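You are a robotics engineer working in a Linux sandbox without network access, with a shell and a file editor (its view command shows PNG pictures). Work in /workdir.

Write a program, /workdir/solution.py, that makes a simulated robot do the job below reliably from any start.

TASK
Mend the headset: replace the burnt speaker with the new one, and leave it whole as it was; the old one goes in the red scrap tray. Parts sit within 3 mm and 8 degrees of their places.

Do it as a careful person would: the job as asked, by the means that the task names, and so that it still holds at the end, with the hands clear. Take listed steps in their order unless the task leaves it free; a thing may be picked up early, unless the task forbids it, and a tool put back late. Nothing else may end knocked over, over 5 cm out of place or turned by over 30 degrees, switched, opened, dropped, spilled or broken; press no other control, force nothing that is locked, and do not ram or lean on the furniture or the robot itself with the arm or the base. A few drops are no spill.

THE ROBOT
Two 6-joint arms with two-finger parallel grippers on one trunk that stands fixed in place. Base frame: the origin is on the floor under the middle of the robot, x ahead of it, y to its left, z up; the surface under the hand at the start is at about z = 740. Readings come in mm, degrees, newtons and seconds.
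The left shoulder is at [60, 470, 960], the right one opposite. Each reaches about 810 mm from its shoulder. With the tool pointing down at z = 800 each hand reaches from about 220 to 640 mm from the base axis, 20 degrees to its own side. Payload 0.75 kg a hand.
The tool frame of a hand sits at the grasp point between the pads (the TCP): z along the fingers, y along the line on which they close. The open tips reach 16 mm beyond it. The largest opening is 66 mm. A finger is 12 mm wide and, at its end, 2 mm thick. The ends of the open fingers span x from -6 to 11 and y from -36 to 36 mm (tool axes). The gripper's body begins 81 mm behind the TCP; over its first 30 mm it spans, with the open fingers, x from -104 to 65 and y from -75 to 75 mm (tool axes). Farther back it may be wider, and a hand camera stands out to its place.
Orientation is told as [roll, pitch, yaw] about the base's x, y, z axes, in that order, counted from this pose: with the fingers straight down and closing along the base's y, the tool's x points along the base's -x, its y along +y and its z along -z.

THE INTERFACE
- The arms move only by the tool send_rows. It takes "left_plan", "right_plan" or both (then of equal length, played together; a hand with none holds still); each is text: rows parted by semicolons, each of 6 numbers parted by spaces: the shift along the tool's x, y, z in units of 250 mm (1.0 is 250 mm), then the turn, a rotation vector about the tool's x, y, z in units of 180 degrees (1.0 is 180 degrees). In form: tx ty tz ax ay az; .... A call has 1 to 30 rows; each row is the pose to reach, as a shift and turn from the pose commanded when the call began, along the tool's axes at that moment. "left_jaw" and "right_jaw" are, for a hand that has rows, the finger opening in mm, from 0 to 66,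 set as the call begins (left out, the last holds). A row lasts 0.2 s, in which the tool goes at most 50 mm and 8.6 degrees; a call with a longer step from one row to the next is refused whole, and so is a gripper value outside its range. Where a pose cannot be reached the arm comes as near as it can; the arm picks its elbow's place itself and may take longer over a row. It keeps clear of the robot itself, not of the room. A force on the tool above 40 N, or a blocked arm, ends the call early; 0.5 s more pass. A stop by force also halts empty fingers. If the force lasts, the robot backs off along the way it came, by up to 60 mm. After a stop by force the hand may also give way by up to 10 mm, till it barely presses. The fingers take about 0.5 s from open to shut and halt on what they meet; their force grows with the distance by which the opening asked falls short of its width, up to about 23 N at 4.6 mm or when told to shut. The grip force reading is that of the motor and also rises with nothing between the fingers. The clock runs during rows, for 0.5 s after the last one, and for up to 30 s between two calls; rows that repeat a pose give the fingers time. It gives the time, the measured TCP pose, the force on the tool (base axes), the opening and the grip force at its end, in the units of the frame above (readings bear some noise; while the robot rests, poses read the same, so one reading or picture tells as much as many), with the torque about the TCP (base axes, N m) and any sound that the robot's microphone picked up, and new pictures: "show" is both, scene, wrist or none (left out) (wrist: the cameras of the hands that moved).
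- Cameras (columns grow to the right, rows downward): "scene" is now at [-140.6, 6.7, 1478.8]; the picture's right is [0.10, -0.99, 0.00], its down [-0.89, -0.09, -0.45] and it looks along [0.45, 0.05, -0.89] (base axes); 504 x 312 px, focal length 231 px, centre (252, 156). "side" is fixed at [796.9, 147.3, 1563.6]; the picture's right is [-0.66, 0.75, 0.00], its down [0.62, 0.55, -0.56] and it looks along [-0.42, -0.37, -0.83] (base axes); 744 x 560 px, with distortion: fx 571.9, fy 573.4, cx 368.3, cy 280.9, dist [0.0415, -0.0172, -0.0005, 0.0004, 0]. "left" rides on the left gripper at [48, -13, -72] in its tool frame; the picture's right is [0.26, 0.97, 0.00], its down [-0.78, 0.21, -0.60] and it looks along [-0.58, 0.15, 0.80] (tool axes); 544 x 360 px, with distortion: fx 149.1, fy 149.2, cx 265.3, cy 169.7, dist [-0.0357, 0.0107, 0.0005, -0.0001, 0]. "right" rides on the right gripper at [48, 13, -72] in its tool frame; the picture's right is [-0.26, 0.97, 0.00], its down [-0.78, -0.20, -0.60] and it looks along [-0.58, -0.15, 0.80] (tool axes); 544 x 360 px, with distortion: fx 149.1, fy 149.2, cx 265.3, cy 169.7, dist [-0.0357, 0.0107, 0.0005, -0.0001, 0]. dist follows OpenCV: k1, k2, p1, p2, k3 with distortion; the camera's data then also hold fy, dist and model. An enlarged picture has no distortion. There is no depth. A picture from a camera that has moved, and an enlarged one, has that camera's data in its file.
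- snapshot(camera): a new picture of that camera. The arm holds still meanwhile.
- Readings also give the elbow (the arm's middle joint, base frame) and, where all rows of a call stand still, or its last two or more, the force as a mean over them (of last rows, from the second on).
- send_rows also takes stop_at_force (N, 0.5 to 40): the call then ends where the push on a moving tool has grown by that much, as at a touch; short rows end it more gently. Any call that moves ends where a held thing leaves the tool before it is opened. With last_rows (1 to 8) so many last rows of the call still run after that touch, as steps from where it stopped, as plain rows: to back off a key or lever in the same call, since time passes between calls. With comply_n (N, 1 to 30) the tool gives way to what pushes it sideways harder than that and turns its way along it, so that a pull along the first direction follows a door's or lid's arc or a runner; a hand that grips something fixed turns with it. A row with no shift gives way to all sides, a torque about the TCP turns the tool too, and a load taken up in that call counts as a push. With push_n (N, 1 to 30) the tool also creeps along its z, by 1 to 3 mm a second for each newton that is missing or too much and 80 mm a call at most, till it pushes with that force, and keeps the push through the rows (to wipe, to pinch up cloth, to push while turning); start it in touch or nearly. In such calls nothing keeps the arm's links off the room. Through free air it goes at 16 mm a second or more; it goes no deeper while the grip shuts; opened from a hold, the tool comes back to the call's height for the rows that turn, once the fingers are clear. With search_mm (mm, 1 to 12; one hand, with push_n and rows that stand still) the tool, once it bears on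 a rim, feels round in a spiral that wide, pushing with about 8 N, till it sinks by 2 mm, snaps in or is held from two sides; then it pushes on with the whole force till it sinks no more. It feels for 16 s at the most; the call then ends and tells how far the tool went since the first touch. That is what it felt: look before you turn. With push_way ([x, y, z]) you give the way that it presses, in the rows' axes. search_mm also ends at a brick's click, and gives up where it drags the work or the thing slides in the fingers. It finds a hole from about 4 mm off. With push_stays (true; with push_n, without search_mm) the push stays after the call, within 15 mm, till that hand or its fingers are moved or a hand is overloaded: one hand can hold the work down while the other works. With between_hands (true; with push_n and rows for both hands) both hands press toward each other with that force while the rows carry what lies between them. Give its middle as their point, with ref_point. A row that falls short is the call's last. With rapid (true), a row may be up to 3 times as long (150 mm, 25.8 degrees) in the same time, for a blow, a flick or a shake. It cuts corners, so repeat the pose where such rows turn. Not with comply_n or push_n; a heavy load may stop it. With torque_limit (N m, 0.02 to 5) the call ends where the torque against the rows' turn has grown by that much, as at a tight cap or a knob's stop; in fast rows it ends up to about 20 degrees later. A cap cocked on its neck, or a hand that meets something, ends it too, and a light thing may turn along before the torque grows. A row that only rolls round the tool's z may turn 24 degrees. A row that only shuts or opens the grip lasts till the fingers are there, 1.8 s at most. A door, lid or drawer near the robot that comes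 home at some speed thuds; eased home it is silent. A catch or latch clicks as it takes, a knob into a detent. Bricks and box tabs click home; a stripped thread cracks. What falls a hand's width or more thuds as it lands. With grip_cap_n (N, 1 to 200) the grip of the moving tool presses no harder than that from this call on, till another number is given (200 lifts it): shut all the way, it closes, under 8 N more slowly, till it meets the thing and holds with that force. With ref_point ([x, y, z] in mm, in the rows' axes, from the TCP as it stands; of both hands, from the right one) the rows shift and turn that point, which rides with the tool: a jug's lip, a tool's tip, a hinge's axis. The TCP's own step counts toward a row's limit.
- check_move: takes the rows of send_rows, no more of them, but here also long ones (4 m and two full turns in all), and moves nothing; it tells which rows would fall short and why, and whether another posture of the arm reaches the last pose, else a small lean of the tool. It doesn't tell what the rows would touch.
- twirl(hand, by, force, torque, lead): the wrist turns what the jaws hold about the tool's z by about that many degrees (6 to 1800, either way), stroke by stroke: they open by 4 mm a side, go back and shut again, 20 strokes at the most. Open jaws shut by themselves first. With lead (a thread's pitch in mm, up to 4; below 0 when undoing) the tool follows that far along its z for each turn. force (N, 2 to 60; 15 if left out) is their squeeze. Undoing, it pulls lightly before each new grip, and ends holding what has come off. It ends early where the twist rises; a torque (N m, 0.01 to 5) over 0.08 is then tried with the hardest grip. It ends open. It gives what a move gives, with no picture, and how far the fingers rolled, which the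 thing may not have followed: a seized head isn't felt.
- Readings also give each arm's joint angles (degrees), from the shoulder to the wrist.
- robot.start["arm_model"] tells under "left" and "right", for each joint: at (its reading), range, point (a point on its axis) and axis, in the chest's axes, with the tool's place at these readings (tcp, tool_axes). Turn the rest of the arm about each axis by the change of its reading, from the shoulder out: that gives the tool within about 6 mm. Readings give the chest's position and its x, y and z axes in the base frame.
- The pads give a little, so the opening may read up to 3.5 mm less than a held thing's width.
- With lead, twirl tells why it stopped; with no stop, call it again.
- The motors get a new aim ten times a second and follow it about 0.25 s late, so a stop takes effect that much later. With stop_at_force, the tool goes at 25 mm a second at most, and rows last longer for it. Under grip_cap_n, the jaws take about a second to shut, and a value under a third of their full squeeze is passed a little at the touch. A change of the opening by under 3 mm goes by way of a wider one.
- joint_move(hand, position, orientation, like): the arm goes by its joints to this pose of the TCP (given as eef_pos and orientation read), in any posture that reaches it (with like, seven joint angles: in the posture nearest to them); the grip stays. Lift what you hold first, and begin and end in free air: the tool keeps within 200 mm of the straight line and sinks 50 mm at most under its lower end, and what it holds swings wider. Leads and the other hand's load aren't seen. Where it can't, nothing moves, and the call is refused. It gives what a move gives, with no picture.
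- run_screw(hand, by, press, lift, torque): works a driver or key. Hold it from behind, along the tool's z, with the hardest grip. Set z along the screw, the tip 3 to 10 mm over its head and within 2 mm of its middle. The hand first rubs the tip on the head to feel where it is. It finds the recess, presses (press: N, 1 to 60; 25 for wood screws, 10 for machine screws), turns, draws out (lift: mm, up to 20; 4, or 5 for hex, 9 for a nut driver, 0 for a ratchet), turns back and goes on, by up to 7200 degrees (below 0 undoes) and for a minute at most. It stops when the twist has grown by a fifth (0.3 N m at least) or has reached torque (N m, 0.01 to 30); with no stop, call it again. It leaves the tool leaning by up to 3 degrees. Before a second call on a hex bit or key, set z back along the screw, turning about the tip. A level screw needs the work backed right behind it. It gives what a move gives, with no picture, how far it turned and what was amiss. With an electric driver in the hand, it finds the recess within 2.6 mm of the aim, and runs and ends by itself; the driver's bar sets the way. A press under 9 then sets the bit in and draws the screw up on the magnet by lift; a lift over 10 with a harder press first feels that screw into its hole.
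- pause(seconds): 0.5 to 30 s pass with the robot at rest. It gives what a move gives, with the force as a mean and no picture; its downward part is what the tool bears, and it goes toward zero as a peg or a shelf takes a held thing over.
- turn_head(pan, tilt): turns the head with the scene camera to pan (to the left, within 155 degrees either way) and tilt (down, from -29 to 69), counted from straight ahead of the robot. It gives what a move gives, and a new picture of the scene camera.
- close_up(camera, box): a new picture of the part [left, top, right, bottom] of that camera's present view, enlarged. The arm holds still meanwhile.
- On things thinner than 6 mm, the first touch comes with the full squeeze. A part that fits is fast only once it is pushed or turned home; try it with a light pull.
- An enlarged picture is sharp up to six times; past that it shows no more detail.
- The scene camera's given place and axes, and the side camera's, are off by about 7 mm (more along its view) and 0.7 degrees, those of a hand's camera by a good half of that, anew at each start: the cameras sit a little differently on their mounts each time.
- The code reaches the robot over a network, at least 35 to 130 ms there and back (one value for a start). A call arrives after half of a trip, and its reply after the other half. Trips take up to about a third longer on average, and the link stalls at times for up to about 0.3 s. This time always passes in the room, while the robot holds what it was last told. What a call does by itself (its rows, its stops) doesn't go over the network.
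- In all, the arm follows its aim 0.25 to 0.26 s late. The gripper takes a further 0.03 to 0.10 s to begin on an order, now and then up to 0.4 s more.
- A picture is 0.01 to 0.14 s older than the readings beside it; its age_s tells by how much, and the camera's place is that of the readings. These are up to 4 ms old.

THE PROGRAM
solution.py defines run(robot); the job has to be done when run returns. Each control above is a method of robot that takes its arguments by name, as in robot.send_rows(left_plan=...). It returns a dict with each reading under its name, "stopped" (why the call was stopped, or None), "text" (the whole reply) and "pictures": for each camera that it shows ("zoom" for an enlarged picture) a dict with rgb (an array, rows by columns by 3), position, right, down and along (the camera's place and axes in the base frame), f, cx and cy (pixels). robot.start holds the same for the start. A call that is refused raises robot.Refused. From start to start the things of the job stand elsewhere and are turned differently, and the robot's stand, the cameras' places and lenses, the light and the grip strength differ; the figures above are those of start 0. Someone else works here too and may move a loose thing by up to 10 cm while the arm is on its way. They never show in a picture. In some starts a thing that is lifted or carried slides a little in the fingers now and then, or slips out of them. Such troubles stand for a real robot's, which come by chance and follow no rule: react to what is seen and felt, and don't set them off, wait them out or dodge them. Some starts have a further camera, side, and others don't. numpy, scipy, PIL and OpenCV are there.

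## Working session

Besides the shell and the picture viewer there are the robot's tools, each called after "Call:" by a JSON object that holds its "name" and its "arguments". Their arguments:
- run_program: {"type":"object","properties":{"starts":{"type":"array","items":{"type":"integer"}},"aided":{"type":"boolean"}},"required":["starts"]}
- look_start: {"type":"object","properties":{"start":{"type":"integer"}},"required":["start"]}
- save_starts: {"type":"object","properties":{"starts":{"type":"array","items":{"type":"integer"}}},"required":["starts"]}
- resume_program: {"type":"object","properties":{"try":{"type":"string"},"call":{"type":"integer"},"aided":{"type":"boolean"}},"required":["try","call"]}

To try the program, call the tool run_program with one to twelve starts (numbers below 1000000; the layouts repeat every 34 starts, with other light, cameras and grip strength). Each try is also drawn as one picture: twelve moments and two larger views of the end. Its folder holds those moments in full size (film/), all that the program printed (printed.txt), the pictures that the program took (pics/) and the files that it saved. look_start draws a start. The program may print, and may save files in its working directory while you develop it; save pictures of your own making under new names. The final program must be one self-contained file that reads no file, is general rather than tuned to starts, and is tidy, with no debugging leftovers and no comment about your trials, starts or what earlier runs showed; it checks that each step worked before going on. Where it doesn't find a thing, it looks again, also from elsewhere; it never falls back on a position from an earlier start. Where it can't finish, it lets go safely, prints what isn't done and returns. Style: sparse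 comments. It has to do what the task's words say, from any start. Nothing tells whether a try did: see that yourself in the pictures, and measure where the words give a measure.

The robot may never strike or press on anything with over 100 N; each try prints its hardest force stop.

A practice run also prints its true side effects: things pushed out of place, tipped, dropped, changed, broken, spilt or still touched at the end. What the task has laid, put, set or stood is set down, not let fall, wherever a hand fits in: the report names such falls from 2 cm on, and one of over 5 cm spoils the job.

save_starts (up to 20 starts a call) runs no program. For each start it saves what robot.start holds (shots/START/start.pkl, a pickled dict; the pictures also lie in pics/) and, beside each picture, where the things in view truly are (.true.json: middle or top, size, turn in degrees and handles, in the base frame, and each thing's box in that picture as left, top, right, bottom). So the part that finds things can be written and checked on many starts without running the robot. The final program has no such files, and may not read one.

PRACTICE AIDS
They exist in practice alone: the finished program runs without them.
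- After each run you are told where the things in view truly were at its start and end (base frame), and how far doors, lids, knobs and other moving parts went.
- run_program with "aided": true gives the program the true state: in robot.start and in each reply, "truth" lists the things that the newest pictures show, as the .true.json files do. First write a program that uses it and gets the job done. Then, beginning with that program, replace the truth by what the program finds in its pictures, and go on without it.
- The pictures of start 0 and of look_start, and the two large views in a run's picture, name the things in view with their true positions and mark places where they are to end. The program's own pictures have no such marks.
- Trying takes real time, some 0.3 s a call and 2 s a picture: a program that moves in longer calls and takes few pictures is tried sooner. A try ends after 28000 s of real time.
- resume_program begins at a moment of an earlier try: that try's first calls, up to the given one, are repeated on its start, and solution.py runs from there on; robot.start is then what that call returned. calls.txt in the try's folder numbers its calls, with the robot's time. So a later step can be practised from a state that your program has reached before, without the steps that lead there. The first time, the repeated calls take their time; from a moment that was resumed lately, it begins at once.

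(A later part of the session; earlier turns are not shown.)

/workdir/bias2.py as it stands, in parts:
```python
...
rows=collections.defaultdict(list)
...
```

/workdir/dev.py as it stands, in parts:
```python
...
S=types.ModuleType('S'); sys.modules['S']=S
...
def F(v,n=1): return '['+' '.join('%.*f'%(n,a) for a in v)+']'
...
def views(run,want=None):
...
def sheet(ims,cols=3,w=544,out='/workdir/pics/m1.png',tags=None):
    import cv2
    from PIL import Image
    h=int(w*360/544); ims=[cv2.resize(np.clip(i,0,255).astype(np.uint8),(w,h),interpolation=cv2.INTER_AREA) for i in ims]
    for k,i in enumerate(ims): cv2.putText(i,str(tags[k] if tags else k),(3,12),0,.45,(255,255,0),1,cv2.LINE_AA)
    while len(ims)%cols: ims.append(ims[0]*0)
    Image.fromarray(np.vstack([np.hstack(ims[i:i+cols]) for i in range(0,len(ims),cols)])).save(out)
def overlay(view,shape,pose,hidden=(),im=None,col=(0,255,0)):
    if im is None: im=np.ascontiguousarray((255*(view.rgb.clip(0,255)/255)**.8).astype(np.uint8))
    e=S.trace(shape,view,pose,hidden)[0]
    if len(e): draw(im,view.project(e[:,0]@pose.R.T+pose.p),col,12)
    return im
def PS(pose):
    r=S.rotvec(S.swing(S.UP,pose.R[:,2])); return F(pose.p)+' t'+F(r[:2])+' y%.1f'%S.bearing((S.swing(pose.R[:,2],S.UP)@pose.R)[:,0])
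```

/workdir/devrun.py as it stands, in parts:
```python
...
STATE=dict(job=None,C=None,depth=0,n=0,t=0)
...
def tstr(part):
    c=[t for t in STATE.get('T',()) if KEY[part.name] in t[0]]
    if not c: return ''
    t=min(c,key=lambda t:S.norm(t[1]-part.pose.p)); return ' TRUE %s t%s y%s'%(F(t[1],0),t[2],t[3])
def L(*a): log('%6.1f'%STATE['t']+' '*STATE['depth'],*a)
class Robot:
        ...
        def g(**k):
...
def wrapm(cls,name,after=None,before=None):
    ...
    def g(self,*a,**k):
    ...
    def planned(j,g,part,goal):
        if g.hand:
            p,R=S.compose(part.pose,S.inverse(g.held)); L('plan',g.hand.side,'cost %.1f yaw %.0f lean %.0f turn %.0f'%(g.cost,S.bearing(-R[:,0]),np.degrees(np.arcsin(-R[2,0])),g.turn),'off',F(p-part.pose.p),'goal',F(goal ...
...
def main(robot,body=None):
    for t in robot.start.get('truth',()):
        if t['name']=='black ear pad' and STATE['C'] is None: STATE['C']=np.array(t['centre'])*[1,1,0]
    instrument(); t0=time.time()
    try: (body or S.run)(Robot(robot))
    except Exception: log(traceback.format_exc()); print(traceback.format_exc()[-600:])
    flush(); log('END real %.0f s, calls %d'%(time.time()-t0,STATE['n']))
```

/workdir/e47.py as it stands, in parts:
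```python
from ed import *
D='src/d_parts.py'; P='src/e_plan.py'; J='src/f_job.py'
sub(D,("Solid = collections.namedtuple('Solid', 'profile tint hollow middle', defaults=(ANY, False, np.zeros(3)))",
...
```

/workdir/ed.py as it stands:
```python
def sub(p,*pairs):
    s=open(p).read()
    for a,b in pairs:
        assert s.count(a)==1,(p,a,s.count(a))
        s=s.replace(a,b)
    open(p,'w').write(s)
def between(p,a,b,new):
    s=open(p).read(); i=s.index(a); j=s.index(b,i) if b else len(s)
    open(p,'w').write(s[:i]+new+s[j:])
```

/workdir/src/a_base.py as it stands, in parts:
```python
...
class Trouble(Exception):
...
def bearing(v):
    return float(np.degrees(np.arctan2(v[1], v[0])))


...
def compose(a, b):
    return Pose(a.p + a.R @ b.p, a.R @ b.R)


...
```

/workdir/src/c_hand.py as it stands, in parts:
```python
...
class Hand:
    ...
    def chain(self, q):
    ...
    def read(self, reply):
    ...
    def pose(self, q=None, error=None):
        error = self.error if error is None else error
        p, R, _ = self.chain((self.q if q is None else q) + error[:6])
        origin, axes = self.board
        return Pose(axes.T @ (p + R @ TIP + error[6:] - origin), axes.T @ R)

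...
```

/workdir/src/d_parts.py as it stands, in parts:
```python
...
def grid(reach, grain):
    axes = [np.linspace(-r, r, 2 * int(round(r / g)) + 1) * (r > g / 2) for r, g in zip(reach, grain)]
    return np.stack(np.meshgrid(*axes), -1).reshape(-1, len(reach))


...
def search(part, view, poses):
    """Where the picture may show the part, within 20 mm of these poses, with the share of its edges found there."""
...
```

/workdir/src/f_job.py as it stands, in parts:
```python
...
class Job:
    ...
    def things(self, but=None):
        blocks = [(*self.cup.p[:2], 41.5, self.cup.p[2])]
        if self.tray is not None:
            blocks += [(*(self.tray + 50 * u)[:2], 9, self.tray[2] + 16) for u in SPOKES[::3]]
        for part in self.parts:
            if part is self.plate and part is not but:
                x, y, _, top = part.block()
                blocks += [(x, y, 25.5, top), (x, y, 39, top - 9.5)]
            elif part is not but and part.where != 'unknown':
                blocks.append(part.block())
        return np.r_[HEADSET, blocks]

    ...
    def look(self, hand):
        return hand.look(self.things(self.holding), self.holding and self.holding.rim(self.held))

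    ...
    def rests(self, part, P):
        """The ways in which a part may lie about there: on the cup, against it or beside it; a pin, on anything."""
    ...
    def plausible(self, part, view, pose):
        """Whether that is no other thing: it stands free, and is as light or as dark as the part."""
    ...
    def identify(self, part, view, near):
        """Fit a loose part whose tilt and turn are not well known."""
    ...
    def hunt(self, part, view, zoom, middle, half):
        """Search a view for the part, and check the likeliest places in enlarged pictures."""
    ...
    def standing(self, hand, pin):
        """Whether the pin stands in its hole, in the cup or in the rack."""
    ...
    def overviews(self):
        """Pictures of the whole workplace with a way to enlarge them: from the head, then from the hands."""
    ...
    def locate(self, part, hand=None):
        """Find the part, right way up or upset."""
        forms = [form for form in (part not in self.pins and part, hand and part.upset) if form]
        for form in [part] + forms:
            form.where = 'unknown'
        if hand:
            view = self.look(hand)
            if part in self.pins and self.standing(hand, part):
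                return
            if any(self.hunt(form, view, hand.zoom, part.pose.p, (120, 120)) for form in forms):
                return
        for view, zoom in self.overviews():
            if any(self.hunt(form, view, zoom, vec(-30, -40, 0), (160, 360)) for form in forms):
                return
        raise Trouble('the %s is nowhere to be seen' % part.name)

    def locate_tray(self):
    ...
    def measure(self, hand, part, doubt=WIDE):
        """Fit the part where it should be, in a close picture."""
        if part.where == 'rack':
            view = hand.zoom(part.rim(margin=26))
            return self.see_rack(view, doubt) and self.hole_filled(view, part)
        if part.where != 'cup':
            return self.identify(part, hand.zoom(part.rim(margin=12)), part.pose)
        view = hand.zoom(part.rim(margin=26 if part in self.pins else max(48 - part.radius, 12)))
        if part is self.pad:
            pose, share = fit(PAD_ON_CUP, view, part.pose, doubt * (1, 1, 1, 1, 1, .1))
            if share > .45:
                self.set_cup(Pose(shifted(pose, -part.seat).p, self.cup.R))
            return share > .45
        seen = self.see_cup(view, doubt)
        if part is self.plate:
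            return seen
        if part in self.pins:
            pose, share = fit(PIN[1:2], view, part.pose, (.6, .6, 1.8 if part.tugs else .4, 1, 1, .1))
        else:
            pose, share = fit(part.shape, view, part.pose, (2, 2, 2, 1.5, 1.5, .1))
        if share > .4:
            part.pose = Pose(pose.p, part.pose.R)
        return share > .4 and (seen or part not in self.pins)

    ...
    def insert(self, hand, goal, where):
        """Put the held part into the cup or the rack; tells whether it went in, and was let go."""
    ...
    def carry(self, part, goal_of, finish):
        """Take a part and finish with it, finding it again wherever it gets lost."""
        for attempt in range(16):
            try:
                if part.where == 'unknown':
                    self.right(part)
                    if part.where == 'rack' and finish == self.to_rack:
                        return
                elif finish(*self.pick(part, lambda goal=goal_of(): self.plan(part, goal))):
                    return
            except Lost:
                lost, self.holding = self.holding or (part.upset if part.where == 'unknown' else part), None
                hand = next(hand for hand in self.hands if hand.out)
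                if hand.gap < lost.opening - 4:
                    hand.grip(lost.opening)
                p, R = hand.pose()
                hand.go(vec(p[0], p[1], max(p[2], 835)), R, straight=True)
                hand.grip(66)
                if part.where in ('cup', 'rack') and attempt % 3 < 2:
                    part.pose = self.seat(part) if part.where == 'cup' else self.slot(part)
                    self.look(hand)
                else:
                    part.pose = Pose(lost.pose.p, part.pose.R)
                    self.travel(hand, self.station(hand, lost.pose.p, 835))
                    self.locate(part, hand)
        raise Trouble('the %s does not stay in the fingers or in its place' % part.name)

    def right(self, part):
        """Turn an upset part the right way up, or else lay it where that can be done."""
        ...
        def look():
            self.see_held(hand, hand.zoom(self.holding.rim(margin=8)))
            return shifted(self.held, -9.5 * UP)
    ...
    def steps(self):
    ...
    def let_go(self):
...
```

```bash
cd /workdir && cat devrun.py stub.py && cat dev.py | head -120 && cat ev.py
```

```text
"""Instrumented run of src/* (logs to dev.txt, views to views.pkl)."""
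from dev import *
import cv2,time,traceback,functools
STATE=dict(job=None,C=None,depth=0,n=0,t=0)
def truth(reply):
    if 'truth' in reply and STATE['C'] is not None:
        STATE['T']=[(t['name'],np.array(t['centre'])-STATE['C'],t.get('tilt'),t.get('yaw')) for t in reply['truth'] if 'centre' in t]
KEY={'ear pad':'ear pad','dust screen':'screen','pin':'pin','plate':'plate','gasket':'gasket','burnt speaker':'burnt','new speaker':'new speaker'}
def tstr(part):
    c=[t for t in STATE.get('T',()) if KEY[part.name] in t[0]]
    if not c: return ''
    t=min(c,key=lambda t:S.norm(t[1]-part.pose.p)); return ' TRUE %s t%s y%s'%(F(t[1],0),t[2],t[3])
def L(*a): log('%6.1f'%STATE['t']+' '*STATE['depth'],*a)
class Robot:
    def __init__(s,r): s.r=r; s.Refused=r.Refused; s.start=r.start
    def __getattr__(s,n):
        f=getattr(s.r,n)
        def g(**k):
            STATE['n']+=1
            try: r=f(**k)
            except s.Refused as e: L('REFUSED',n,e); raise
            STATE['t']=r.get('time',STATE['t'])
            if n in('snapshot','close_up','turn_head'): truth(r)
            extra=' | '.join(l for l in r['text'].split('\n') if l.startswith('heard'))
            if r.get('stopped') or extra: L('!!',r.get('stopped') or '',extra)
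            return r
        return g
def store(tag,view,h=None):
    v=S.copy.copy(view); v.rgb=cv2.imencode('.jpg',np.round(v.rgb/v.gain).clip(0,255).astype(np.uint8),[1,95,cv2.IMWRITE_JPEG_SAMPLING_FACTOR,cv2.IMWRITE_JPEG_SAMPLING_FACTOR_444])[1]
    v.free=np.packbits(v.free>.5,axis=1); v.packed=True; v.blurred={}
    d=dict(tag=tag,view=v,truth=STATE.get('T'),fits=[],time=STATE['t'])
    if h is not None: d.update(pose=h.pose(),q=h.q.copy(),gap=h.gap,side=h.side,error=h.error.copy(),mount=h.mount)
    flush(); STATE['pending']=d; STATE['k']=STATE.get('k',-1)+1; STATE['view']=view
def flush():
    d=STATE.pop('pending',None)
    if d:
        with open('views.pkl','ab') as f: pickle.dump(d,f)
def wrapm(cls,name,after=None,before=None):
    f=getattr(cls,name)
    @functools.wraps(f)
    def g(self,*a,**k):
        if before: before(self,*a,**k); STATE['depth']+=1
        try: r=f(self,*a,**k)
        except Exception as e:
            if before: L('raised',type(e).__name__,e)
            raise
        finally:
            if before: STATE['depth']-=1
        if after: after(self,r,*a,**k)
        return r
    setattr(cls,name,g)
def shape_name(sh):
    for n in('PAD','PAD_ON_CUP','SCREEN','GASKET','SPEAKER','PIN','HELD_PIN','PLATE','CUP','CRADLE','RACK_TOP'):
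        full=getattr(S,n)
        for i,pc in enumerate(full):
            if pc is sh[0]: return n+('' if len(sh)==len(full) else '[%d:%d]'%(i,i+len(sh)))
    return 'RACK_TOP'
def instrument():
    H,J=S.Hand,S.Job
    wrapm(H,'go',lambda h,r,p,R,force=None,straight=False:L(h.side[0],'go',F(p),'miss',F(r),'' if force is None else 'f%.1f'%force,'F%s'%F(h.reply[h.side+'_contact_force'],0) if force else ''))
    dr=H.drive; go=H.go
    def drive(h,c):
        q0,c0,t0=h.q.copy(),h.command.copy(),STATE['t']; dr(h,c)
        with open('moves.pkl','ab') as f: pickle.dump(dict(side=h.side,q0=q0,c0=c0,c=c,q=h.q.copy(),t0=t0,t=STATE['t'],go=STATE.get('go'),sag=h.sag,J=h.chain(h.q)[2],F=h.reply[h.side+'_contact_force'],gap=h.gap),f)
    def go2(h,p,R,force=None,straight=False):
        STATE['go']=(h.solve(p,R),force,straight); return go(h,p,R,force,straight)
    H.drive=drive; H.go=go2
    gl=H.glide
    def glide(h,step,loaded=False):
        p=h.pose(h.landed).p; STATE['go']=(h.q,'glide',0); gl(h,step,loaded); L(h.side[0],'glide',F(step),'miss',F(h.pose().p-p-step),'at',F(h.pose().p),'LOADED' if loaded else '')
    H.glide=glide
    wrapm(J,'hole_filled',lambda j,r,*a:L('hole filled',r))
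    wrapm(H,'grip',lambda h,r,gap,*a:L('grip',gap,'->',h.gap))
    wrapm(H,'calibrate',lambda h,r:L('calib',r,F(h.mount[0])))
    def lk(h,v): store('look',v,h); L('look #%d'%STATE['k'],'%.2f'%h.agree,'jump',F(h.pose().p-STATE['p0']))
    f=H.look
    def look(h,*a): STATE['p0']=h.pose().p; v=f(h,*a); lk(h,v); return v
    H.look=look
    wrapm(H,'zoom',lambda h,v,P:(store('zoom',v,h),L('zoom #%d'%STATE['k'],'call',STATE['n'])))
    wrapm(J,'head_zoom',lambda j,v,P:(store('head',v),L('headzoom #%d'%STATE['k'])))
    fit=S.fit; search=S.search
    def fit2(shape,view,pose,doubt,front=(),**k):
        r=fit(shape,view,pose,doubt,front,**k)
        if not STATE.get('quiet'):
            v=STATE['view']; T=S.compose(S.Pose(v.p,v.R),S.inverse(S.Pose(view.p,view.R))); P=S.compose(T,r[0])
            L('  fit',shape_name(shape),PS(P),'d',F(r[0].p-pose.p),'q%.2f'%r[1])
            if 'pending' in STATE: STATE['pending']['fits'].append((shape_name(shape),P,r[1],S.compose(T,pose)))
        return r
    def search2(*a):
        STATE['quiet']=1; r=search(*a); STATE['quiet']=0; L('  search',' '.join('%s%.2f'%(F(p.p,0),q) for p,q in sorted(r,key=lambda r:-r[1])[:4])); return r
    S.fit=fit2; S.search=search2
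    ft=S.find_tray
    def ft2(*a):
        r=ft(*a); L('  tray',r[0] is not None and F(r[0]),'%.2f'%r[1],[F(t[1],0) for t in STATE.get('T',()) if 'tray' in t[0]]); return r
    S.find_tray=ft2
    def planned(j,g,part,goal):
        if g.hand:
            p,R=S.compose(part.pose,S.inverse(g.held)); L('plan',g.hand.side,'cost %.1f yaw %.0f lean %.0f turn %.0f'%(g.cost,S.bearing(-R[:,0]),np.degrees(np.arcsin(-R[2,0])),g.turn),'off',F(p-part.pose.p),'goal',F(goal.p))
    wrapm(J,'plan',planned)
    wrapm(J,'ease',lambda j,r,*a:r and L('EASED'))
    for n in('pick','locate','press'): wrapm(J,n,before=lambda j,*a,n=n:L(n.upper(),[x.name for x in a if isinstance(x,S.Part)]))
    wrapm(J,'let_go',before=lambda j:L('LET GO'))
    wrapm(J,'carry',before=lambda j,p,*a:L('=== CARRY',p.name,'call',STATE['n']))
    for n in('set_down','insert','close_in','inspect','clear_cup'): wrapm(J,n,before=lambda j,*a,n=n:L(n.upper()))
    wrapm(J,'work',lambda j,r,*a:L('work ->',r),lambda j,h,pose,way,lim:L('work',way,lim))
    wrapm(J,'lower',lambda j,r,*a:L('lowered, short %.1f'%r))
    wrapm(J,'measure',lambda j,r,h,p,*a:L('measure',r,PS(p.pose)+tstr(p)))
    wrapm(J,'see_held',lambda j,r,h,v:L('held',F(j.held.p),PS(j.holding.pose)+tstr(j.holding)))
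    wrapm(J,'seated',lambda j,r,h,p,*a:L('SEATED',r,PS(p.pose)+tstr(p),'cup',PS(j.cup),'perch',F(j.perch)))
def main(robot,body=None):
    for t in robot.start.get('truth',()):
        if t['name']=='black ear pad' and STATE['C'] is None: STATE['C']=np.array(t['centre'])*[1,1,0]
    instrument(); t0=time.time()
    try: (body or S.run)(Robot(robot))
    except Exception: log(traceback.format_exc()); print(traceback.format_exc()[-600:])
    flush(); log('END real %.0f s, calls %d'%(time.time()-t0,STATE['n']))
import sys; sys.path.insert(0,'/workdir')
import devrun
def run(robot): devrun.main(robot)
"""dev helpers: exec the src parts into one namespace, log pictures, checkpoint."""
import glob,pickle,sys,types,os
import numpy as np
np.set_printoptions(precision=2,suppress=True,linewidth=220)
S=types.ModuleType('S'); sys.modules['S']=S
for f in sorted(glob.glob('/workdir/src/*.py')): exec(compile(open(f).read(),f,'exec'),S.__dict__)
def log(*a):
    with open('dev.txt','a') as f: print(*a,file=f)
def F(v,n=1): return '['+' '.join('%.*f'%(n,a) for a in v)+']'
def st(h,tag=''):
    p,R=h.pose(); r=h.reply
    extra=' | '.join(l for l in r['text'].split('\n') if not l.startswith(('left','right','time','chest','head')))
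    log(f"{r['time']:.1f}",h.side[0],tag,F(p),'off',F(h.q-h.command),'F',F(r[h.side+'_contact_force'],0),'gap',h.gap,r['stopped'] or '',extra)
def keep(tag,view,h=None,**kw):
    v=S.copy.copy(view); v.rgb=np.round(v.rgb/v.gain).astype(np.uint8); v.free=np.packbits(v.free>.5,axis=1); v.packed=True; v.blurred={}
    d=dict(tag=tag,view=v,**kw)
    if h is not None: d.update(pose=h.pose(),q=h.q.copy(),gap=h.gap,side=h.side,error=h.error.copy(),mount=h.mount,time=h.reply['time'])
    with open('views.pkl','ab') as f: pickle.dump(d,f)
    return view
def views(run,want=None):
    out=[]
    if not run.startswith('runs'): run=sorted(glob.glob('/workdir/runs/%s*'%run),key=len)[0]
    with open(run+'/views.pkl','rb') as f:
        k=-1
        while True:
            try: d=pickle.load(f)
            except EOFError: return out
            k+=1; d['k']=k
            if want and not want(d): continue
            v=d['view']
            if v.rgb.ndim<3: v.rgb=S.cv2.imdecode(v.rgb,1)
            if getattr(v,'packed',False): v.free=np.unpackbits(v.free,axis=1)[:,:v.rgb.shape[1]]
            if not hasattr(v,'gain'): v.gain=np.array([.85,.8,.8])
            v.rgb=v.rgb.astype(np.float32)*np.float32(v.gain); v.free=v.free.astype(np.float32); v.blurred={}; out.append(d)
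class P(pickle.Pickler):
    def persistent_id(s,o): return 'robot' if o is s.robot else None
def save(name,obj,robot,t=None):
    with open(name+'.ckpt','wb') as f: p=P(f); p.robot=robot; p.dump(obj)
    log('CHECKPOINT',name,t)
def restore(path,robot):
    u=pickle.Unpickler(open('/workdir/runs/'+path+'.ckpt','rb')); u.persistent_load=lambda i:robot
    return u.load()
def draw(im,uv,col=(255,0,255),r=14):
    import cv2
    for u,v in np.reshape(uv,(-1,2)):
        if abs(u)<1e4 and abs(v)<1e4: cv2.circle(im,(int(u*16),int(v*16)),r,col,-1,cv2.LINE_AA,4)
def sheet(ims,cols=3,w=544,out='/workdir/pics/m1.png',tags=None):
    import cv2
    from PIL import Image
    h=int(w*360/544); ims=[cv2.resize(np.clip(i,0,255).astype(np.uint8),(w,h),interpolation=cv2.INTER_AREA) for i in ims]
    for k,i in enumerate(ims): cv2.putText(i,str(tags[k] if tags else k),(3,12),0,.45,(255,255,0),1,cv2.LINE_AA)
    while len(ims)%cols: ims.append(ims[0]*0)
    Image.fromarray(np.vstack([np.hstack(ims[i:i+cols]) for i in range(0,len(ims),cols)])).save(out)
def overlay(view,shape,pose,hidden=(),im=None,col=(0,255,0)):
    if im is None: im=np.ascontiguousarray((255*(view.rgb.clip(0,255)/255)**.8).astype(np.uint8))
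    e=S.trace(shape,view,pose,hidden)[0]
    if len(e): draw(im,view.project(e[:,0]@pose.R.T+pose.p),col,12)
    return im
def PS(pose):
    r=S.rotvec(S.swing(S.UP,pose.R[:,2])); return F(pose.p)+' t'+F(r[:2])+' y%.1f'%S.bearing((S.swing(pose.R[:,2],S.UP)@pose.R)[:,0])
"""ev.py RUN [starts]: compact events"""
import sys,glob,re
for d in sorted(glob.glob('/workdir/runs/%s_*'%sys.argv[1]),key=lambda d:int(d.split('start')[1])):
    if sys.argv[2:] and d.split('start')[1] not in sys.argv[2:]: continue
    out=[];cur=None;pops=0
    for n,l in enumerate(open(d+'/dev.txt'),1):
        if 'CARRY' in l: cur=[re.sub('ear |dust |speaker','',l.split('CARRY')[1].split('call')[0]).strip()+'@%d'%n]; out.append(cur); k=0; continue
        if cur is None: continue
        e=None
        if 'heard' in l:
            e=','.join(re.findall(r'heard: (\w+)',l))
            if e in('pop','snap'): e=None; cur[0]+='*'
        if 'left the tool' in l or 'held thing' in l: e='SLIP'
        elif 'passed its limit' in l: e='FORCE'
        elif '!!' in l and 'heard' not in l: e='stop'
        elif 'raised' in l and not cur[-1].startswith(l.split()[2][:4]): e=l.split()[2][:4]
        elif 'SEATED False' in l: e='unseated'
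        elif 'PRESS' in l: e='press'; k=-99
        elif 'LOCATE' in l: e='locate'
        elif 'REFUSED' in l: e='refused'
        elif 'INSERT' in l: k=0
        elif 'PICK' in l: k=-99
        elif 'CLOSE_IN' in l:
            k+=1
            if k>1: e='again'
        elif 'INSPECT' in l: e='inspect'
        elif 'EASED' in l: e='eased'
        elif 'work -> False' in l: e='nogive'
        if e: cur.append('%s:%d'%(e,n))
    print('##',d.split('_')[-1],' '.join(c[0] + ('('+' '.join(c[1:9])+(' ..' if len(c)>9 else '')+')' if len(c)>1 else '') for c in out if len(c)>1 or (c[0].startswith(('pin','pad','screen')) and '*' not in c[0])))
```

```bash
cd /workdir && python3 - <<'E'
from ed import *
sub('src/f_job.py',
("elif part is not but and part.where != 'unknown':","elif part is not but and part.where not in ('unknown', 'upset'):"),
("""        if hand:
            view = self.look(hand)
            if part in self.pins and self.standing(hand, part):
                return
            if any(self.hunt(form, view, hand.zoom, part.pose.p, (120, 120)) for form in forms):
                return
        for view, zoom in self.overviews():
            if any(self.hunt(form, view, zoom, vec(-30, -40, 0), (160, 360)) for form in forms):
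                return
        raise Trouble('the %s is nowhere to be seen' % part.name)
""","""        near = [(self.look(hand), hand.zoom, part.pose.p, (120, 120))] if hand else []
        if part in self.pins and self.standing(hand, part):
            return
        far = ((view, zoom, vec(-30, -40, 0), (160, 360)) for view, zoom in self.overviews())
        for field in itertools.chain(near, far):
            for form in forms:
                if self.hunt(form, *field):
                    part.where = 'loose' if form is part else 'upset'
                    return
        raise Trouble('the %s is nowhere to be seen' % part.name)
"""),
("""        if part.where != 'cup':
            return self.identify(""","""        if part.where != 'cup' and part in self.pins:
            return self.standing(hand, part)
        if part.where != 'cup':
            return self.identify("""),
("""                if part.where == 'unknown':
                    self.right(part)""","""                if part.where == 'upset':
                    self.right(part)"""),
("(part.upset if part.where == 'unknown' else part)","(part.upset if part.where == 'upset' else part)"),
)
sub('devrun.py',
("'SPEAKER','PIN','HELD_PIN',","'SPEAKER','PIN','HELD_PIN','LYING_PIN',"),
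("""L('plan',g.hand.side,'cost %.1f yaw %.0f lean %.0f turn %.0f'%(g.cost,S.bearing(-R[:,0]),np.degrees(np.arcsin(-R[2,0])),g.turn),'off',F(p-part.pose.p),'goal',F(goal.p))
    wrapm(J,'plan',planned)""","""STATE.get('mute') or L('plan',g.hand.side,'cost %.1f yaw %.0f lean %.0f'%(g.cost,S.bearing(-R[:,0]),np.degrees(np.arcsin(-R[2,0]))),'off',F(p-part.pose.p),'goal',F(goal.p))
    wrapm(J,'plan',planned)
    wrapm(J,'plan_swing',lambda j,g,part,u:planned(j,g,u,u.pose))
    wrapm(J,'right',before=lambda j,p:(L('RIGHT',PS(p.upset.pose)+tstr(p.upset)),STATE.update(mute=1)))
    wrapm(J,'swing_up',lambda j,r,h:L('swung'),before=lambda j,h:L('SWING'))
    wrapm(J,'standing',lambda j,r,h,p:L('standing',r,p.where))
    wrapm(J,'hunt',lambda j,r,p,*a:L('hunt',r,PS(p.pose)+tstr(p)))"""),
("before=lambda j,*a,n=n:L(n.upper(),[x.name for x in a if isinstance(x,S.Part)]))","before=lambda j,*a,n=n:(STATE.update(mute=0),L(n.upper(),[x.name for x in a if isinstance(x,S.Part)])))"),
("L('held',F(j.held.p),PS","L('held',F(j.held.p),'up %.0f'%S.bearing(-j.held.R[[2,0],2]),PS"),
)
E
cat >> devrun.py <<'E'
def inject(job,rng,wanted,span=(1,14)):
    """Let each wanted part slip once, some moves after it was lifted."""
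    H=S.Hand; dr=H.drive; left={}
    def drive(h,c):
        dr(h,c); p=job.holding
        if p is not None and p.where=='hand' and wanted(p):
            left.setdefault(p,rng.integers(*span)); left[p]-=1
            if left[p]==0:
                L('INJECT',p.name,PS(S.compose(h.pose(),job.held)))
                h.read(h.rows(np.zeros((4,6)),**{h.side+'_jaw':min(66,p.width+8)})); h.read(h.rows(np.zeros((4,6)),**{h.side+'_jaw':0}))
    H.drive=drive
    return left
E
sed -i "s/elif 'EASED' in l/elif 'INJECT' in l: e='INJ'\n        elif 'RIGHT' in l: e='right'\n        elif 'SWING' in l: e='swing'\n        elif 'EASED' in l/; s/c\[1:9\]/c[1:14]/; s/len(c)>9/len(c)>14/" ev.py
time python3 bias2.py 2>&1 | tail -20
```

```text
SPEAKER 10 b,cx,cy [-0.01  0.9   0.09] res 0.59 z -755.5 q 0.83
CUP 27 b,cx,cy [0.52 0.99 0.07] res 0.26 z -755.3 q 0.78
GASKET 17 b,cx,cy [ 0.37  0.97 -0.17] res 0.37 z -756.2 q 0.81
PLATE 47 b,cx,cy [ 0.11  0.87 -0.04] res 0.35 z -756.0 q 0.81
PAD_ON_CUP 9 b,cx,cy [-0.13  0.97 -0.01] res 0.32 z -756.3 q 0.75
PAD 20 b,cx,cy [-0.05  0.97  0.09] res 0.26 z -755.9 q 0.62
real	0m26.645s
user	0m22.250s
sys	0m4.519s
```

```bash
cd /workdir && cat > tl.py <<'E'
from dev import *
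import time,sys
class J(S.Job):
    def __init__(s):
        class H: 
            def __init__(s,*a): pass
        old=S.Hand; S.Hand=H; S.Job.__init__(s,None); S.Hand=old
ims=[];tags=[]
for run,ks,gone in (('046_start18',(22,23,26,31),0),('046_start17',(143,),0)):
    for d in views(run,lambda d:d['k'] in ks):
        j=J(); j.pad.where=j.screen.where='unknown'
        T=[t for t in d['truth'] if 'pin' in t[0] and t[2] and t[2]>45]
        v=d['view']; pin=j.pins[0]; pin.where='unknown'; u=pin.upset
        mid=T[0][1] if T else S.vec(30,17,770)
        t0=time.time()
        poses=[S.Pose(p,R) for cell in S.grid((120,120),(40,40)) for p,R in j.rests(u,np.r_[cell+mid[:2]+7,0])]
        r=sorted(S.search(u,v,poses),key=lambda r:-r[1])
        print(run,d['k'],d['tag'],'true',[(F(t[1]),t[2],t[3]) for t in T],len(poses),'%.1fs'%(time.time()-t0))
        for p,q in r[:5]: print('   ',PS(p),'%.2f'%q,j.plausible(u,v,p))
        im=None
        for p,q in r[:1]: im=overlay(v,S.LYING_PIN,p,im=im)
        if im is not None: ims.append(im); tags.append(d['k'])
sheet(ims,3,544,tags=tags)
E
python3 tl.py
```

```text
046_start18 22 look true [('[31.0 17.0 776.0]', 89, -132.0)] 88 3.2s
    [28.8 22.8 784.6] t[1.6 1.9] y137.6 0.95 True
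    [-22.2 24.1 780.1] t[-2.4 2.4] y40.8 0.88 False
    [-23.9 22.1 779.5] t[0.8 1.6] y-42.2 0.65 False
    [-30.9 16.3 770.1] t[0.9 3.2] y-35.5 0.65 True
    [-23.6 -23.2 780.4] t[-2.5 -1.5] y146.3 0.63 False
046_start18 23 zoom true [('[31.0 17.0 776.0]', 89, -132.0)] 88 3.1s
    [28.1 21.2 781.8] t[0.5 0.2] y137.3 0.98 True
    [28.2 21.3 781.9] t[0.4 0.3] y137.3 0.98 True
    [27.7 20.3 780.2] t[-3.4 4.3] y137.1 0.97 True
    [27.8 20.4 780.4] t[4.0 -2.4] y137.2 0.92 True
    [27.5 19.9 779.5] t[4.3 -2.9] y137.5 0.90 True
046_start18 26 look true [('[31.0 17.0 776.0]', 89, -132.0)] 88 2.8s
    [27.1 21.8 782.7] t[0.6 -0.5] y137.9 0.90 True
    [27.1 22.0 783.2] t[0.8 -0.1] y137.5 0.90 True
    [59.3 8.9 798.9] t[0.9 -13.3] y-164.6 0.67 False
    [59.2 10.1 800.2] t[4.2 -4.0] y-173.2 0.62 False
    [27.5 16.4 771.4] t[-2.2 -2.8] y137.8 0.60 True
046_start18 31 look true [('[30.0 17.0 776.0]', 89, -133.0)] 88 2.7s
    [26.3 21.6 783.9] t[-1.8 -2.8] y137.4 0.95 True
    [-22.4 22.9 781.1] t[1.5 -7.7] y-171.8 0.70 False
    [57.7 7.8 802.6] t[2.2 -7.8] y-169.4 0.67 True
    [26.8 22.6 786.8] t[-1.4 0.6] y-132.9 0.64 True
    [-23.0 23.1 778.9] t[1.6 -1.5] y29.7 0.63 False
046_start17 143 zoom true [('[14.0 76.0 755.0]', 90, -143.0)] 81 1.3s
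    [15.5 72.7 757.7] t[-0.6 2.2] y-52.9 0.86 True
    [15.2 73.0 758.2] t[6.2 3.9] y-51.6 0.83 True
    [15.0 73.4 757.9] t[3.2 2.4] y128.0 0.70 True
    [16.0 70.5 755.8] t[-0.0 10.7] y162.9 0.47 True
    [13.0 75.5 756.0] t[3.0 4.9] y142.7 0.41 True
```

View /workdir/pics/m1.png

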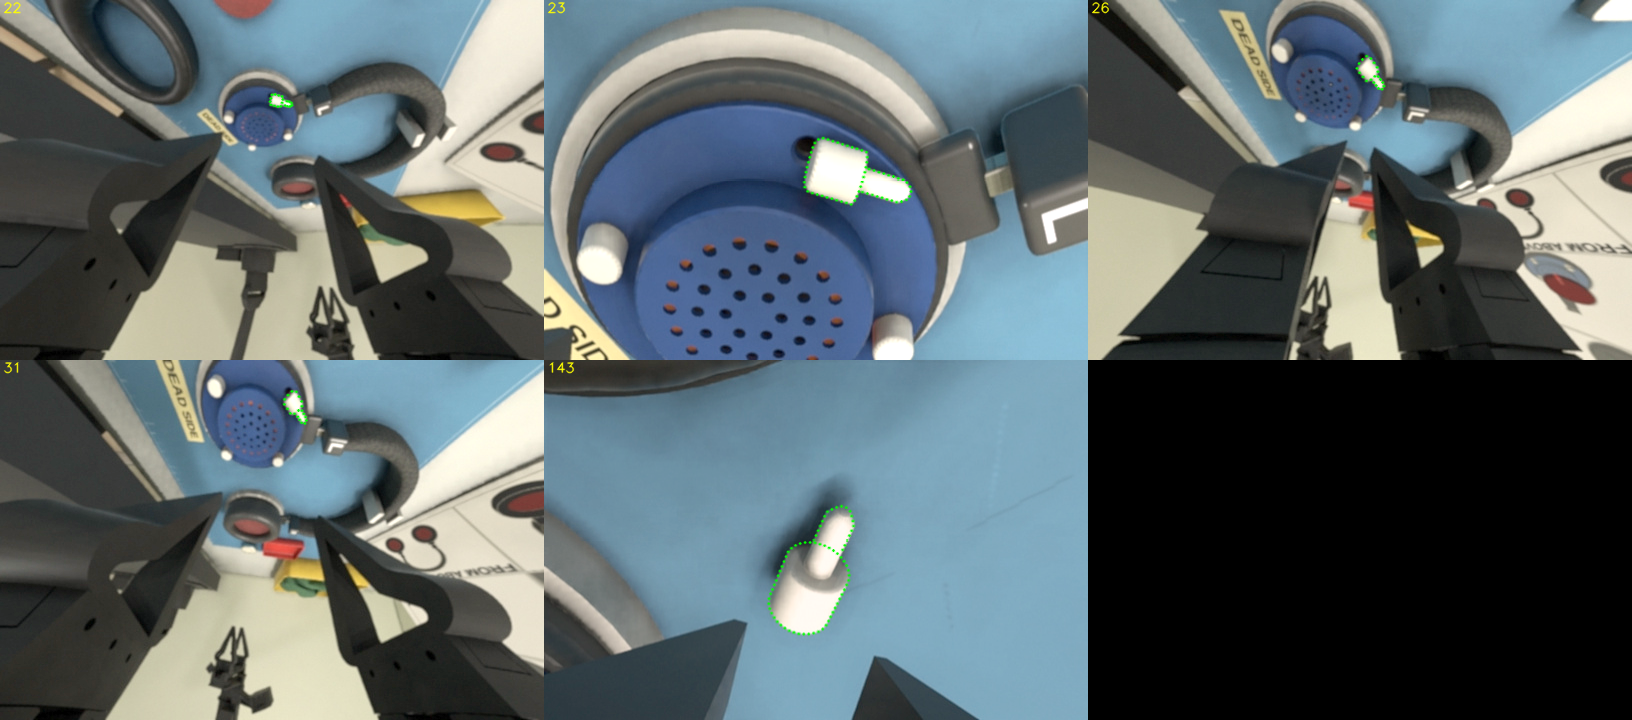

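```bash
cd /workdir && cat > solution.py <<'E'
import sys; sys.path.insert(0,'/workdir')
import devrun, numpy as np
from devrun import S, L
def body(robot):
    job=S.Job(robot)
    rng=np.random.default_rng(int(abs(sum(robot.start['left_eef_pos'])*10)))
    devrun.inject(job,rng,lambda p:p in job.pins[:3],(1,12))
    try:
        for name,step in list(job.steps())[:4]: step()
    except S.Trouble as t: print('Stopped',t); L('TROUBLE',t)
    job.let_go()
def run(robot): devrun.main(robot,body)
E
```

```text
(no output)
```

Call:
{"name": "run_program", "arguments": {"starts": [0,1,2,3,12,18,11,27], "aided": true}}

```text
start 0: the program ran to its end; ended at 1061 s after 334 calls; force stops 0; side effects: none; picture: runs/047_start0/film.png
truly, at the start (base frame, mm): new speaker middle [298.0, -28.0, 753.0], turned -30.0 degrees; red dust screen middle [423.0, -80.0, 777.0], turned -90.0 degrees; black ear pad middle [423.0, -80.0, 780.0], turned -90.0 degrees; scrap top [477.0, -321.0, 755.0], turned -6.0 degrees; blue project board middle [452.0, -98.0, 765.0], turned -90.0 degrees; black headset middle [482.0, -149.0, 772.0], turned -90.0 degrees; red scrap tray middle [477.0, -321.0, 760.0], turned -6.0 degrees; headset leaflet middle [744.0, -74.0, 873.0], turned -85.0 degrees
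truly, at the end (base frame, mm): new speaker middle [297.0, -28.0, 752.0], turned -30.0 degrees; blue speaker plate middle [424.0, -79.0, 776.0], turned -91.0 degrees; white pin middle [401.0, -55.0, 772.0], turned -91.0 degrees; red dust screen middle [501.0, -147.0, 755.0], turned -91.0 degrees; black ear pad middle [364.0, 21.0, 764.0], turned -90.0 degrees; scrap top [477.0, -321.0, 755.0], turned -6.0 degrees; red scrap tray middle [477.0, -321.0, 760.0], turned -6.0 degrees; black headset middle [482.0, -149.0, 773.0], turned -91.0 degrees; blue t-shirt middle [619.0, 364.0, 773.0]; green t-shirt middle [619.0, -572.0, 773.0]; cream basket middle [632.0, 370.0, 770.0], turned -90.0 degrees; yellow basket middle [632.0, -566.0, 770.0], turned -90.0 degrees; blue project board middle [452.0, -98.0, 765.0], turned -90.0 degrees
Stopped no hand gets at the pin

start 1: the program ran to its end; ended at 1352 s after 446 calls; force stops 0; side effects: none; picture: runs/047_start1/film.png
truly, at the start (base frame, mm): new speaker middle [307.0, -356.0, 753.0], turned -93.0 degrees; red dust screen middle [373.0, -30.0, 777.0], turned -90.0 degrees; black ear pad middle [373.0, -30.0, 780.0], turned -90.0 degrees; scrap top [437.0, -288.0, 755.0], turned -90.0 degrees; red scrap tray middle [437.0, -288.0, 760.0], turned -90.0 degrees; blue project board middle [402.0, -48.0, 765.0], turned -90.0 degrees; black headset middle [432.0, -99.0, 772.0], turned -90.0 degrees; green t-shirt middle [569.0, -522.0, 773.0]
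truly, at the end (base frame, mm): new speaker middle [307.0, -357.0, 753.0], turned -93.0 degrees; orange gasket middle [373.0, -30.0, 776.0], turned -90.0 degrees; blue speaker plate middle [373.0, -30.0, 775.0], turned -90.0 degrees; white pin middle [396.0, -53.0, 771.0], turned -90.0 degrees; white pin middle [488.0, 26.0, 760.0], turned -148.0 degrees; white pin middle [350.0, -6.0, 772.0], turned -90.0 degrees; white pin middle [349.0, -53.0, 771.0], turned -90.0 degrees; red dust screen middle [452.0, -98.0, 755.0], turned -91.0 degrees; black ear pad middle [317.0, -266.0, 764.0], turned -90.0 degrees; burnt speaker middle [373.0, -30.0, 770.0], turned -90.0 degrees; scrap top [437.0, -288.0, 755.0], turned -90.0 degrees; red scrap tray middle [437.0, -288.0, 760.0], turned -90.0 degrees; blue t-shirt middle [569.0, 414.0, 773.0]; green t-shirt middle [569.0, -522.0, 773.0]; cream basket middle [582.0, 420.0, 770.0], turned -90.0 degrees; yellow basket middle [582.0, -516.0, 770.0], turned -90.0 degrees
Stopped the pin does not stay in the fingers or in its place

start 2: the program ran to its end; ended at 267 s after 161 calls; force stops 0; side effects: none; picture: runs/047_start2/film.png
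truly, at the start (base frame, mm): new speaker middle [324.0, -85.0, 758.0], turned -99.0 degrees; red dust screen middle [423.0, 20.0, 777.0], turned -90.0 degrees; black ear pad middle [423.0, 20.0, 780.0], turned -90.0 degrees; scrap top [312.0, -232.0, 755.0], turned -158.0 degrees; red scrap tray middle [312.0, -232.0, 760.0], turned -158.0 degrees; black headset middle [482.0, -49.0, 772.0], turned -90.0 degrees; blue project board middle [452.0, 2.0, 765.0], turned -90.0 degrees
truly, at the end (base frame, mm): new speaker middle [324.0, -85.0, 758.0], turned -99.0 degrees; blue speaker plate middle [423.0, 20.0, 775.0], turned -90.0 degrees; white pin middle [562.0, 121.0, 772.0], turned -30.0 degrees; red dust screen middle [460.0, 123.0, 755.0], turned -89.0 degrees; black ear pad middle [363.0, 123.0, 764.0], turned -90.0 degrees; scrap top [312.0, -232.0, 755.0], turned -158.0 degrees; red scrap tray middle [312.0, -232.0, 760.0], turned -158.0 degrees; blue t-shirt middle [619.0, 464.0, 773.0]; green t-shirt middle [619.0, -472.0, 773.0]; cream basket middle [632.0, 470.0, 770.0], turned -90.0 degrees; yellow basket middle [632.0, -466.0, 770.0], turned -90.0 degrees; black headset middle [482.0, -49.0, 773.0], turned -90.0 degrees
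Stopped the left arm cannot reach [143. 104. 809.]

start 3: the program ran to its end; ended at 481 s after 545 calls; force stops 0; side effects: none; picture: runs/047_start3/film.png
truly, at the start (base frame, mm): new speaker middle [321.0, -276.0, 758.0], turned 31.0 degrees; red dust screen middle [373.0, 20.0, 777.0], turned -90.0 degrees; black ear pad middle [373.0, 20.0, 780.0], turned -90.0 degrees; scrap top [437.0, -238.0, 755.0], turned -90.0 degrees; blue project board middle [402.0, 2.0, 765.0], turned -90.0 degrees; black headset middle [432.0, -49.0, 772.0], turned -90.0 degrees; red scrap tray middle [437.0, -238.0, 760.0], turned -90.0 degrees; headset leaflet middle [697.0, -75.0, 873.0], turned -87.0 degrees
truly, at the end (base frame, mm): new speaker middle [321.0, -276.0, 758.0], turned 31.0 degrees; blue speaker plate middle [374.0, 21.0, 775.0], turned -91.0 degrees; white pin middle [507.0, 157.0, 762.0], turned -84.0 degrees; white pin middle [506.0, 117.0, 762.0], turned -35.0 degrees; white pin middle [507.0, 197.0, 762.0], turned -112.0 degrees; red dust screen middle [401.0, 169.0, 755.0], turned -77.0 degrees; black ear pad middle [313.0, 120.0, 764.0], turned -90.0 degrees; scrap top [437.0, -238.0, 755.0], turned -90.0 degrees; red scrap tray middle [437.0, -238.0, 760.0], turned -90.0 degrees; blue t-shirt middle [569.0, 464.0, 773.0]; green t-shirt middle [569.0, -472.0, 773.0]; cream basket middle [582.0, 470.0, 770.0], turned -90.0 degrees; yellow basket middle [582.0, -466.0, 770.0], turned -90.0 degrees; black headset middle [432.0, -49.0, 773.0], turned -91.0 degrees

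start 12: the program ran to its end; ended at 363 s after 331 calls; force stops 0; side effects: none; picture: runs/047_start12/film.png
truly, at the start (base frame, mm): new speaker middle [281.0, -114.0, 747.0], turned 9.0 degrees; red dust screen middle [423.0, 20.0, 777.0], turned -90.0 degrees; black ear pad middle [423.0, 20.0, 780.0], turned -90.0 degrees; scrap top [465.0, -235.0, 755.0], turned 160.0 degrees; red scrap tray middle [465.0, -235.0, 760.0], turned 160.0 degrees; black headset middle [482.0, -49.0, 772.0], turned -90.0 degrees; blue project board middle [452.0, 2.0, 765.0], turned -90.0 degrees
truly, at the end (base frame, mm): new speaker middle [281.0, -114.0, 747.0], turned 9.0 degrees; orange gasket middle [423.0, 20.0, 776.0], turned -90.0 degrees; blue speaker plate middle [423.0, 20.0, 775.0], turned -90.0 degrees; white pin middle [446.0, -3.0, 771.0], turned -90.0 degrees; white pin middle [557.0, 77.0, 762.0], turned -129.0 degrees; white pin middle [499.0, 52.0, 760.0], turned 151.0 degrees; white pin middle [399.0, -3.0, 771.0], turned -90.0 degrees; red dust screen middle [462.0, 122.0, 755.0], turned -90.0 degrees; black ear pad middle [361.0, 123.0, 764.0], turned -89.0 degrees; burnt speaker middle [423.0, 20.0, 770.0], turned -90.0 degrees; scrap top [465.0, -235.0, 755.0], turned 160.0 degrees; red scrap tray middle [465.0, -235.0, 760.0], turned 160.0 degrees; blue t-shirt middle [619.0, 464.0, 773.0]; green t-shirt middle [619.0, -472.0, 773.0]; cream basket middle [632.0, 470.0, 770.0], turned -90.0 degrees; yellow basket middle [632.0, -466.0, 770.0], turned -90.0 degrees
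Stopped no hand gets at the pin

start 18: the program ran to its end; ended at 652 s after 672 calls; force stops 0; side effects: none; picture: runs/047_start18/film.png
truly, at the start (base frame, mm): new speaker middle [310.0, -264.0, 758.0], turned 178.0 degrees; blue speaker plate middle [323.0, 20.0, 773.0], turned -90.0 degrees; red dust screen middle [323.0, 20.0, 777.0], turned -90.0 degrees; black ear pad middle [323.0, 20.0, 780.0], turned -90.0 degrees; scrap top [387.0, -238.0, 755.0], turned -90.0 degrees; blue project board middle [352.0, 2.0, 765.0], turned -90.0 degrees; black headset middle [382.0, -49.0, 772.0], turned -90.0 degrees; red scrap tray middle [387.0, -238.0, 760.0], turned -90.0 degrees; headset leaflet middle [684.0, -1.0, 873.0], turned -101.0 degrees
truly, at the end (base frame, mm): new speaker middle [310.0, -264.0, 758.0], turned 178.0 degrees; blue speaker plate middle [324.0, 21.0, 775.0], turned -91.0 degrees; white pin middle [457.0, 198.0, 762.0], turned -84.0 degrees; white pin middle [457.0, 117.0, 762.0], turned -48.0 degrees; white pin middle [456.0, 157.0, 762.0], turned -35.0 degrees; red dust screen middle [361.0, 124.0, 755.0], turned -89.0 degrees; black ear pad middle [262.0, 120.0, 764.0], turned -94.0 degrees; scrap top [387.0, -238.0, 755.0], turned -90.0 degrees; green t-shirt middle [520.0, -472.0, 773.0]; blue t-shirt middle [519.0, 464.0, 773.0]; red scrap tray middle [387.0, -238.0, 760.0], turned -90.0 degrees; yellow basket middle [532.0, -466.0, 770.0], turned -90.0 degrees; cream basket middle [532.0, 470.0, 770.0], turned -90.0 degrees; black headset middle [382.0, -49.0, 773.0], turned -91.0 degrees

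start 11: the program ran to its end; ended at 711 s after 707 calls; force stops 0; side effects: none; picture: runs/047_start11/film.png
truly, at the start (base frame, mm): new speaker middle [321.0, -246.0, 758.0], turned -162.0 degrees; red dust screen middle [423.0, -30.0, 777.0], turned -90.0 degrees; black ear pad middle [423.0, -30.0, 780.0], turned -90.0 degrees; scrap top [389.0, -359.0, 753.0], turned -14.0 degrees; red scrap tray middle [389.0, -360.0, 758.0], turned -14.0 degrees; green t-shirt middle [619.0, -522.0, 773.0]; blue project board middle [452.0, -48.0, 765.0], turned -90.0 degrees; yellow basket middle [632.0, -516.0, 770.0], turned -90.0 degrees; black headset middle [482.0, -99.0, 772.0], turned -90.0 degrees
truly, at the end (base frame, mm): new speaker middle [321.0, -246.0, 758.0], turned -162.0 degrees; blue speaker plate middle [425.0, -27.0, 776.0], turned -93.0 degrees; white pin middle [557.0, 107.0, 762.0], turned -74.0 degrees; white pin middle [557.0, 67.0, 762.0], turned -24.0 degrees; white pin middle [557.0, 147.0, 762.0], turned 175.0 degrees; white pin middle [557.0, 27.0, 762.0], turned -43.0 degrees; red dust screen middle [503.0, -96.0, 755.0], turned -90.0 degrees; black ear pad middle [505.0, -256.0, 764.0], turned -90.0 degrees; scrap top [389.0, -360.0, 753.0], turned -13.0 degrees; red scrap tray middle [389.0, -361.0, 758.0], turned -13.0 degrees; blue t-shirt middle [619.0, 414.0, 773.0]; cream basket middle [632.0, 420.0, 770.0], turned -90.0 degrees; green t-shirt middle [619.0, -522.0, 773.0]; black headset middle [482.0, -99.0, 774.0], turned -92.0 degrees; yellow basket middle [632.0, -516.0, 770.0], turned -90.0 degrees

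start 27: the program ran to its end; ended at 389 s after 280 calls; force stops 0; side effects: none; picture: runs/047_start27/film.png
truly, at the start (base frame, mm): new speaker middle [281.0, -236.0, 747.0], turned 175.0 degrees; red dust screen middle [423.0, 20.0, 777.0], turned -90.0 degrees; black ear pad middle [423.0, 20.0, 780.0], turned -90.0 degrees; scrap top [471.0, -250.0, 755.0], turned 21.0 degrees; blue project board middle [452.0, 2.0, 765.0], turned -90.0 degrees; black headset middle [482.0, -49.0, 772.0], turned -90.0 degrees; red scrap tray middle [471.0, -250.0, 760.0], turned 21.0 degrees; headset leaflet middle [750.0, -35.0, 873.0], turned -87.0 degrees
truly, at the end (base frame, mm): new speaker middle [281.0, -236.0, 747.0], turned 175.0 degrees; orange gasket middle [423.0, 21.0, 776.0], turned -90.0 degrees; blue speaker plate middle [423.0, 21.0, 775.0], turned -90.0 degrees; white pin middle [446.0, -3.0, 771.0], turned -90.0 degrees; white pin middle [557.0, 118.0, 762.0], turned -30.0 degrees; white pin middle [597.0, 68.0, 755.0], turned -93.0 degrees; white pin middle [400.0, -2.0, 771.0], turned -90.0 degrees; red dust screen middle [461.0, 122.0, 755.0], turned -90.0 degrees; black ear pad middle [365.0, 120.0, 764.0], turned -90.0 degrees; burnt speaker middle [423.0, 21.0, 770.0], turned -90.0 degrees; scrap top [471.0, -250.0, 755.0], turned 21.0 degrees; red scrap tray middle [471.0, -250.0, 760.0], turned 21.0 degrees; green t-shirt middle [620.0, -472.0, 773.0]; blue t-shirt middle [619.0, 464.0, 773.0]; yellow basket middle [632.0, -466.0, 770.0], turned -90.0 degrees; cream basket middle [632.0, 470.0, 770.0], turned -90.0 degrees
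Stopped no hand gets at the pin
```

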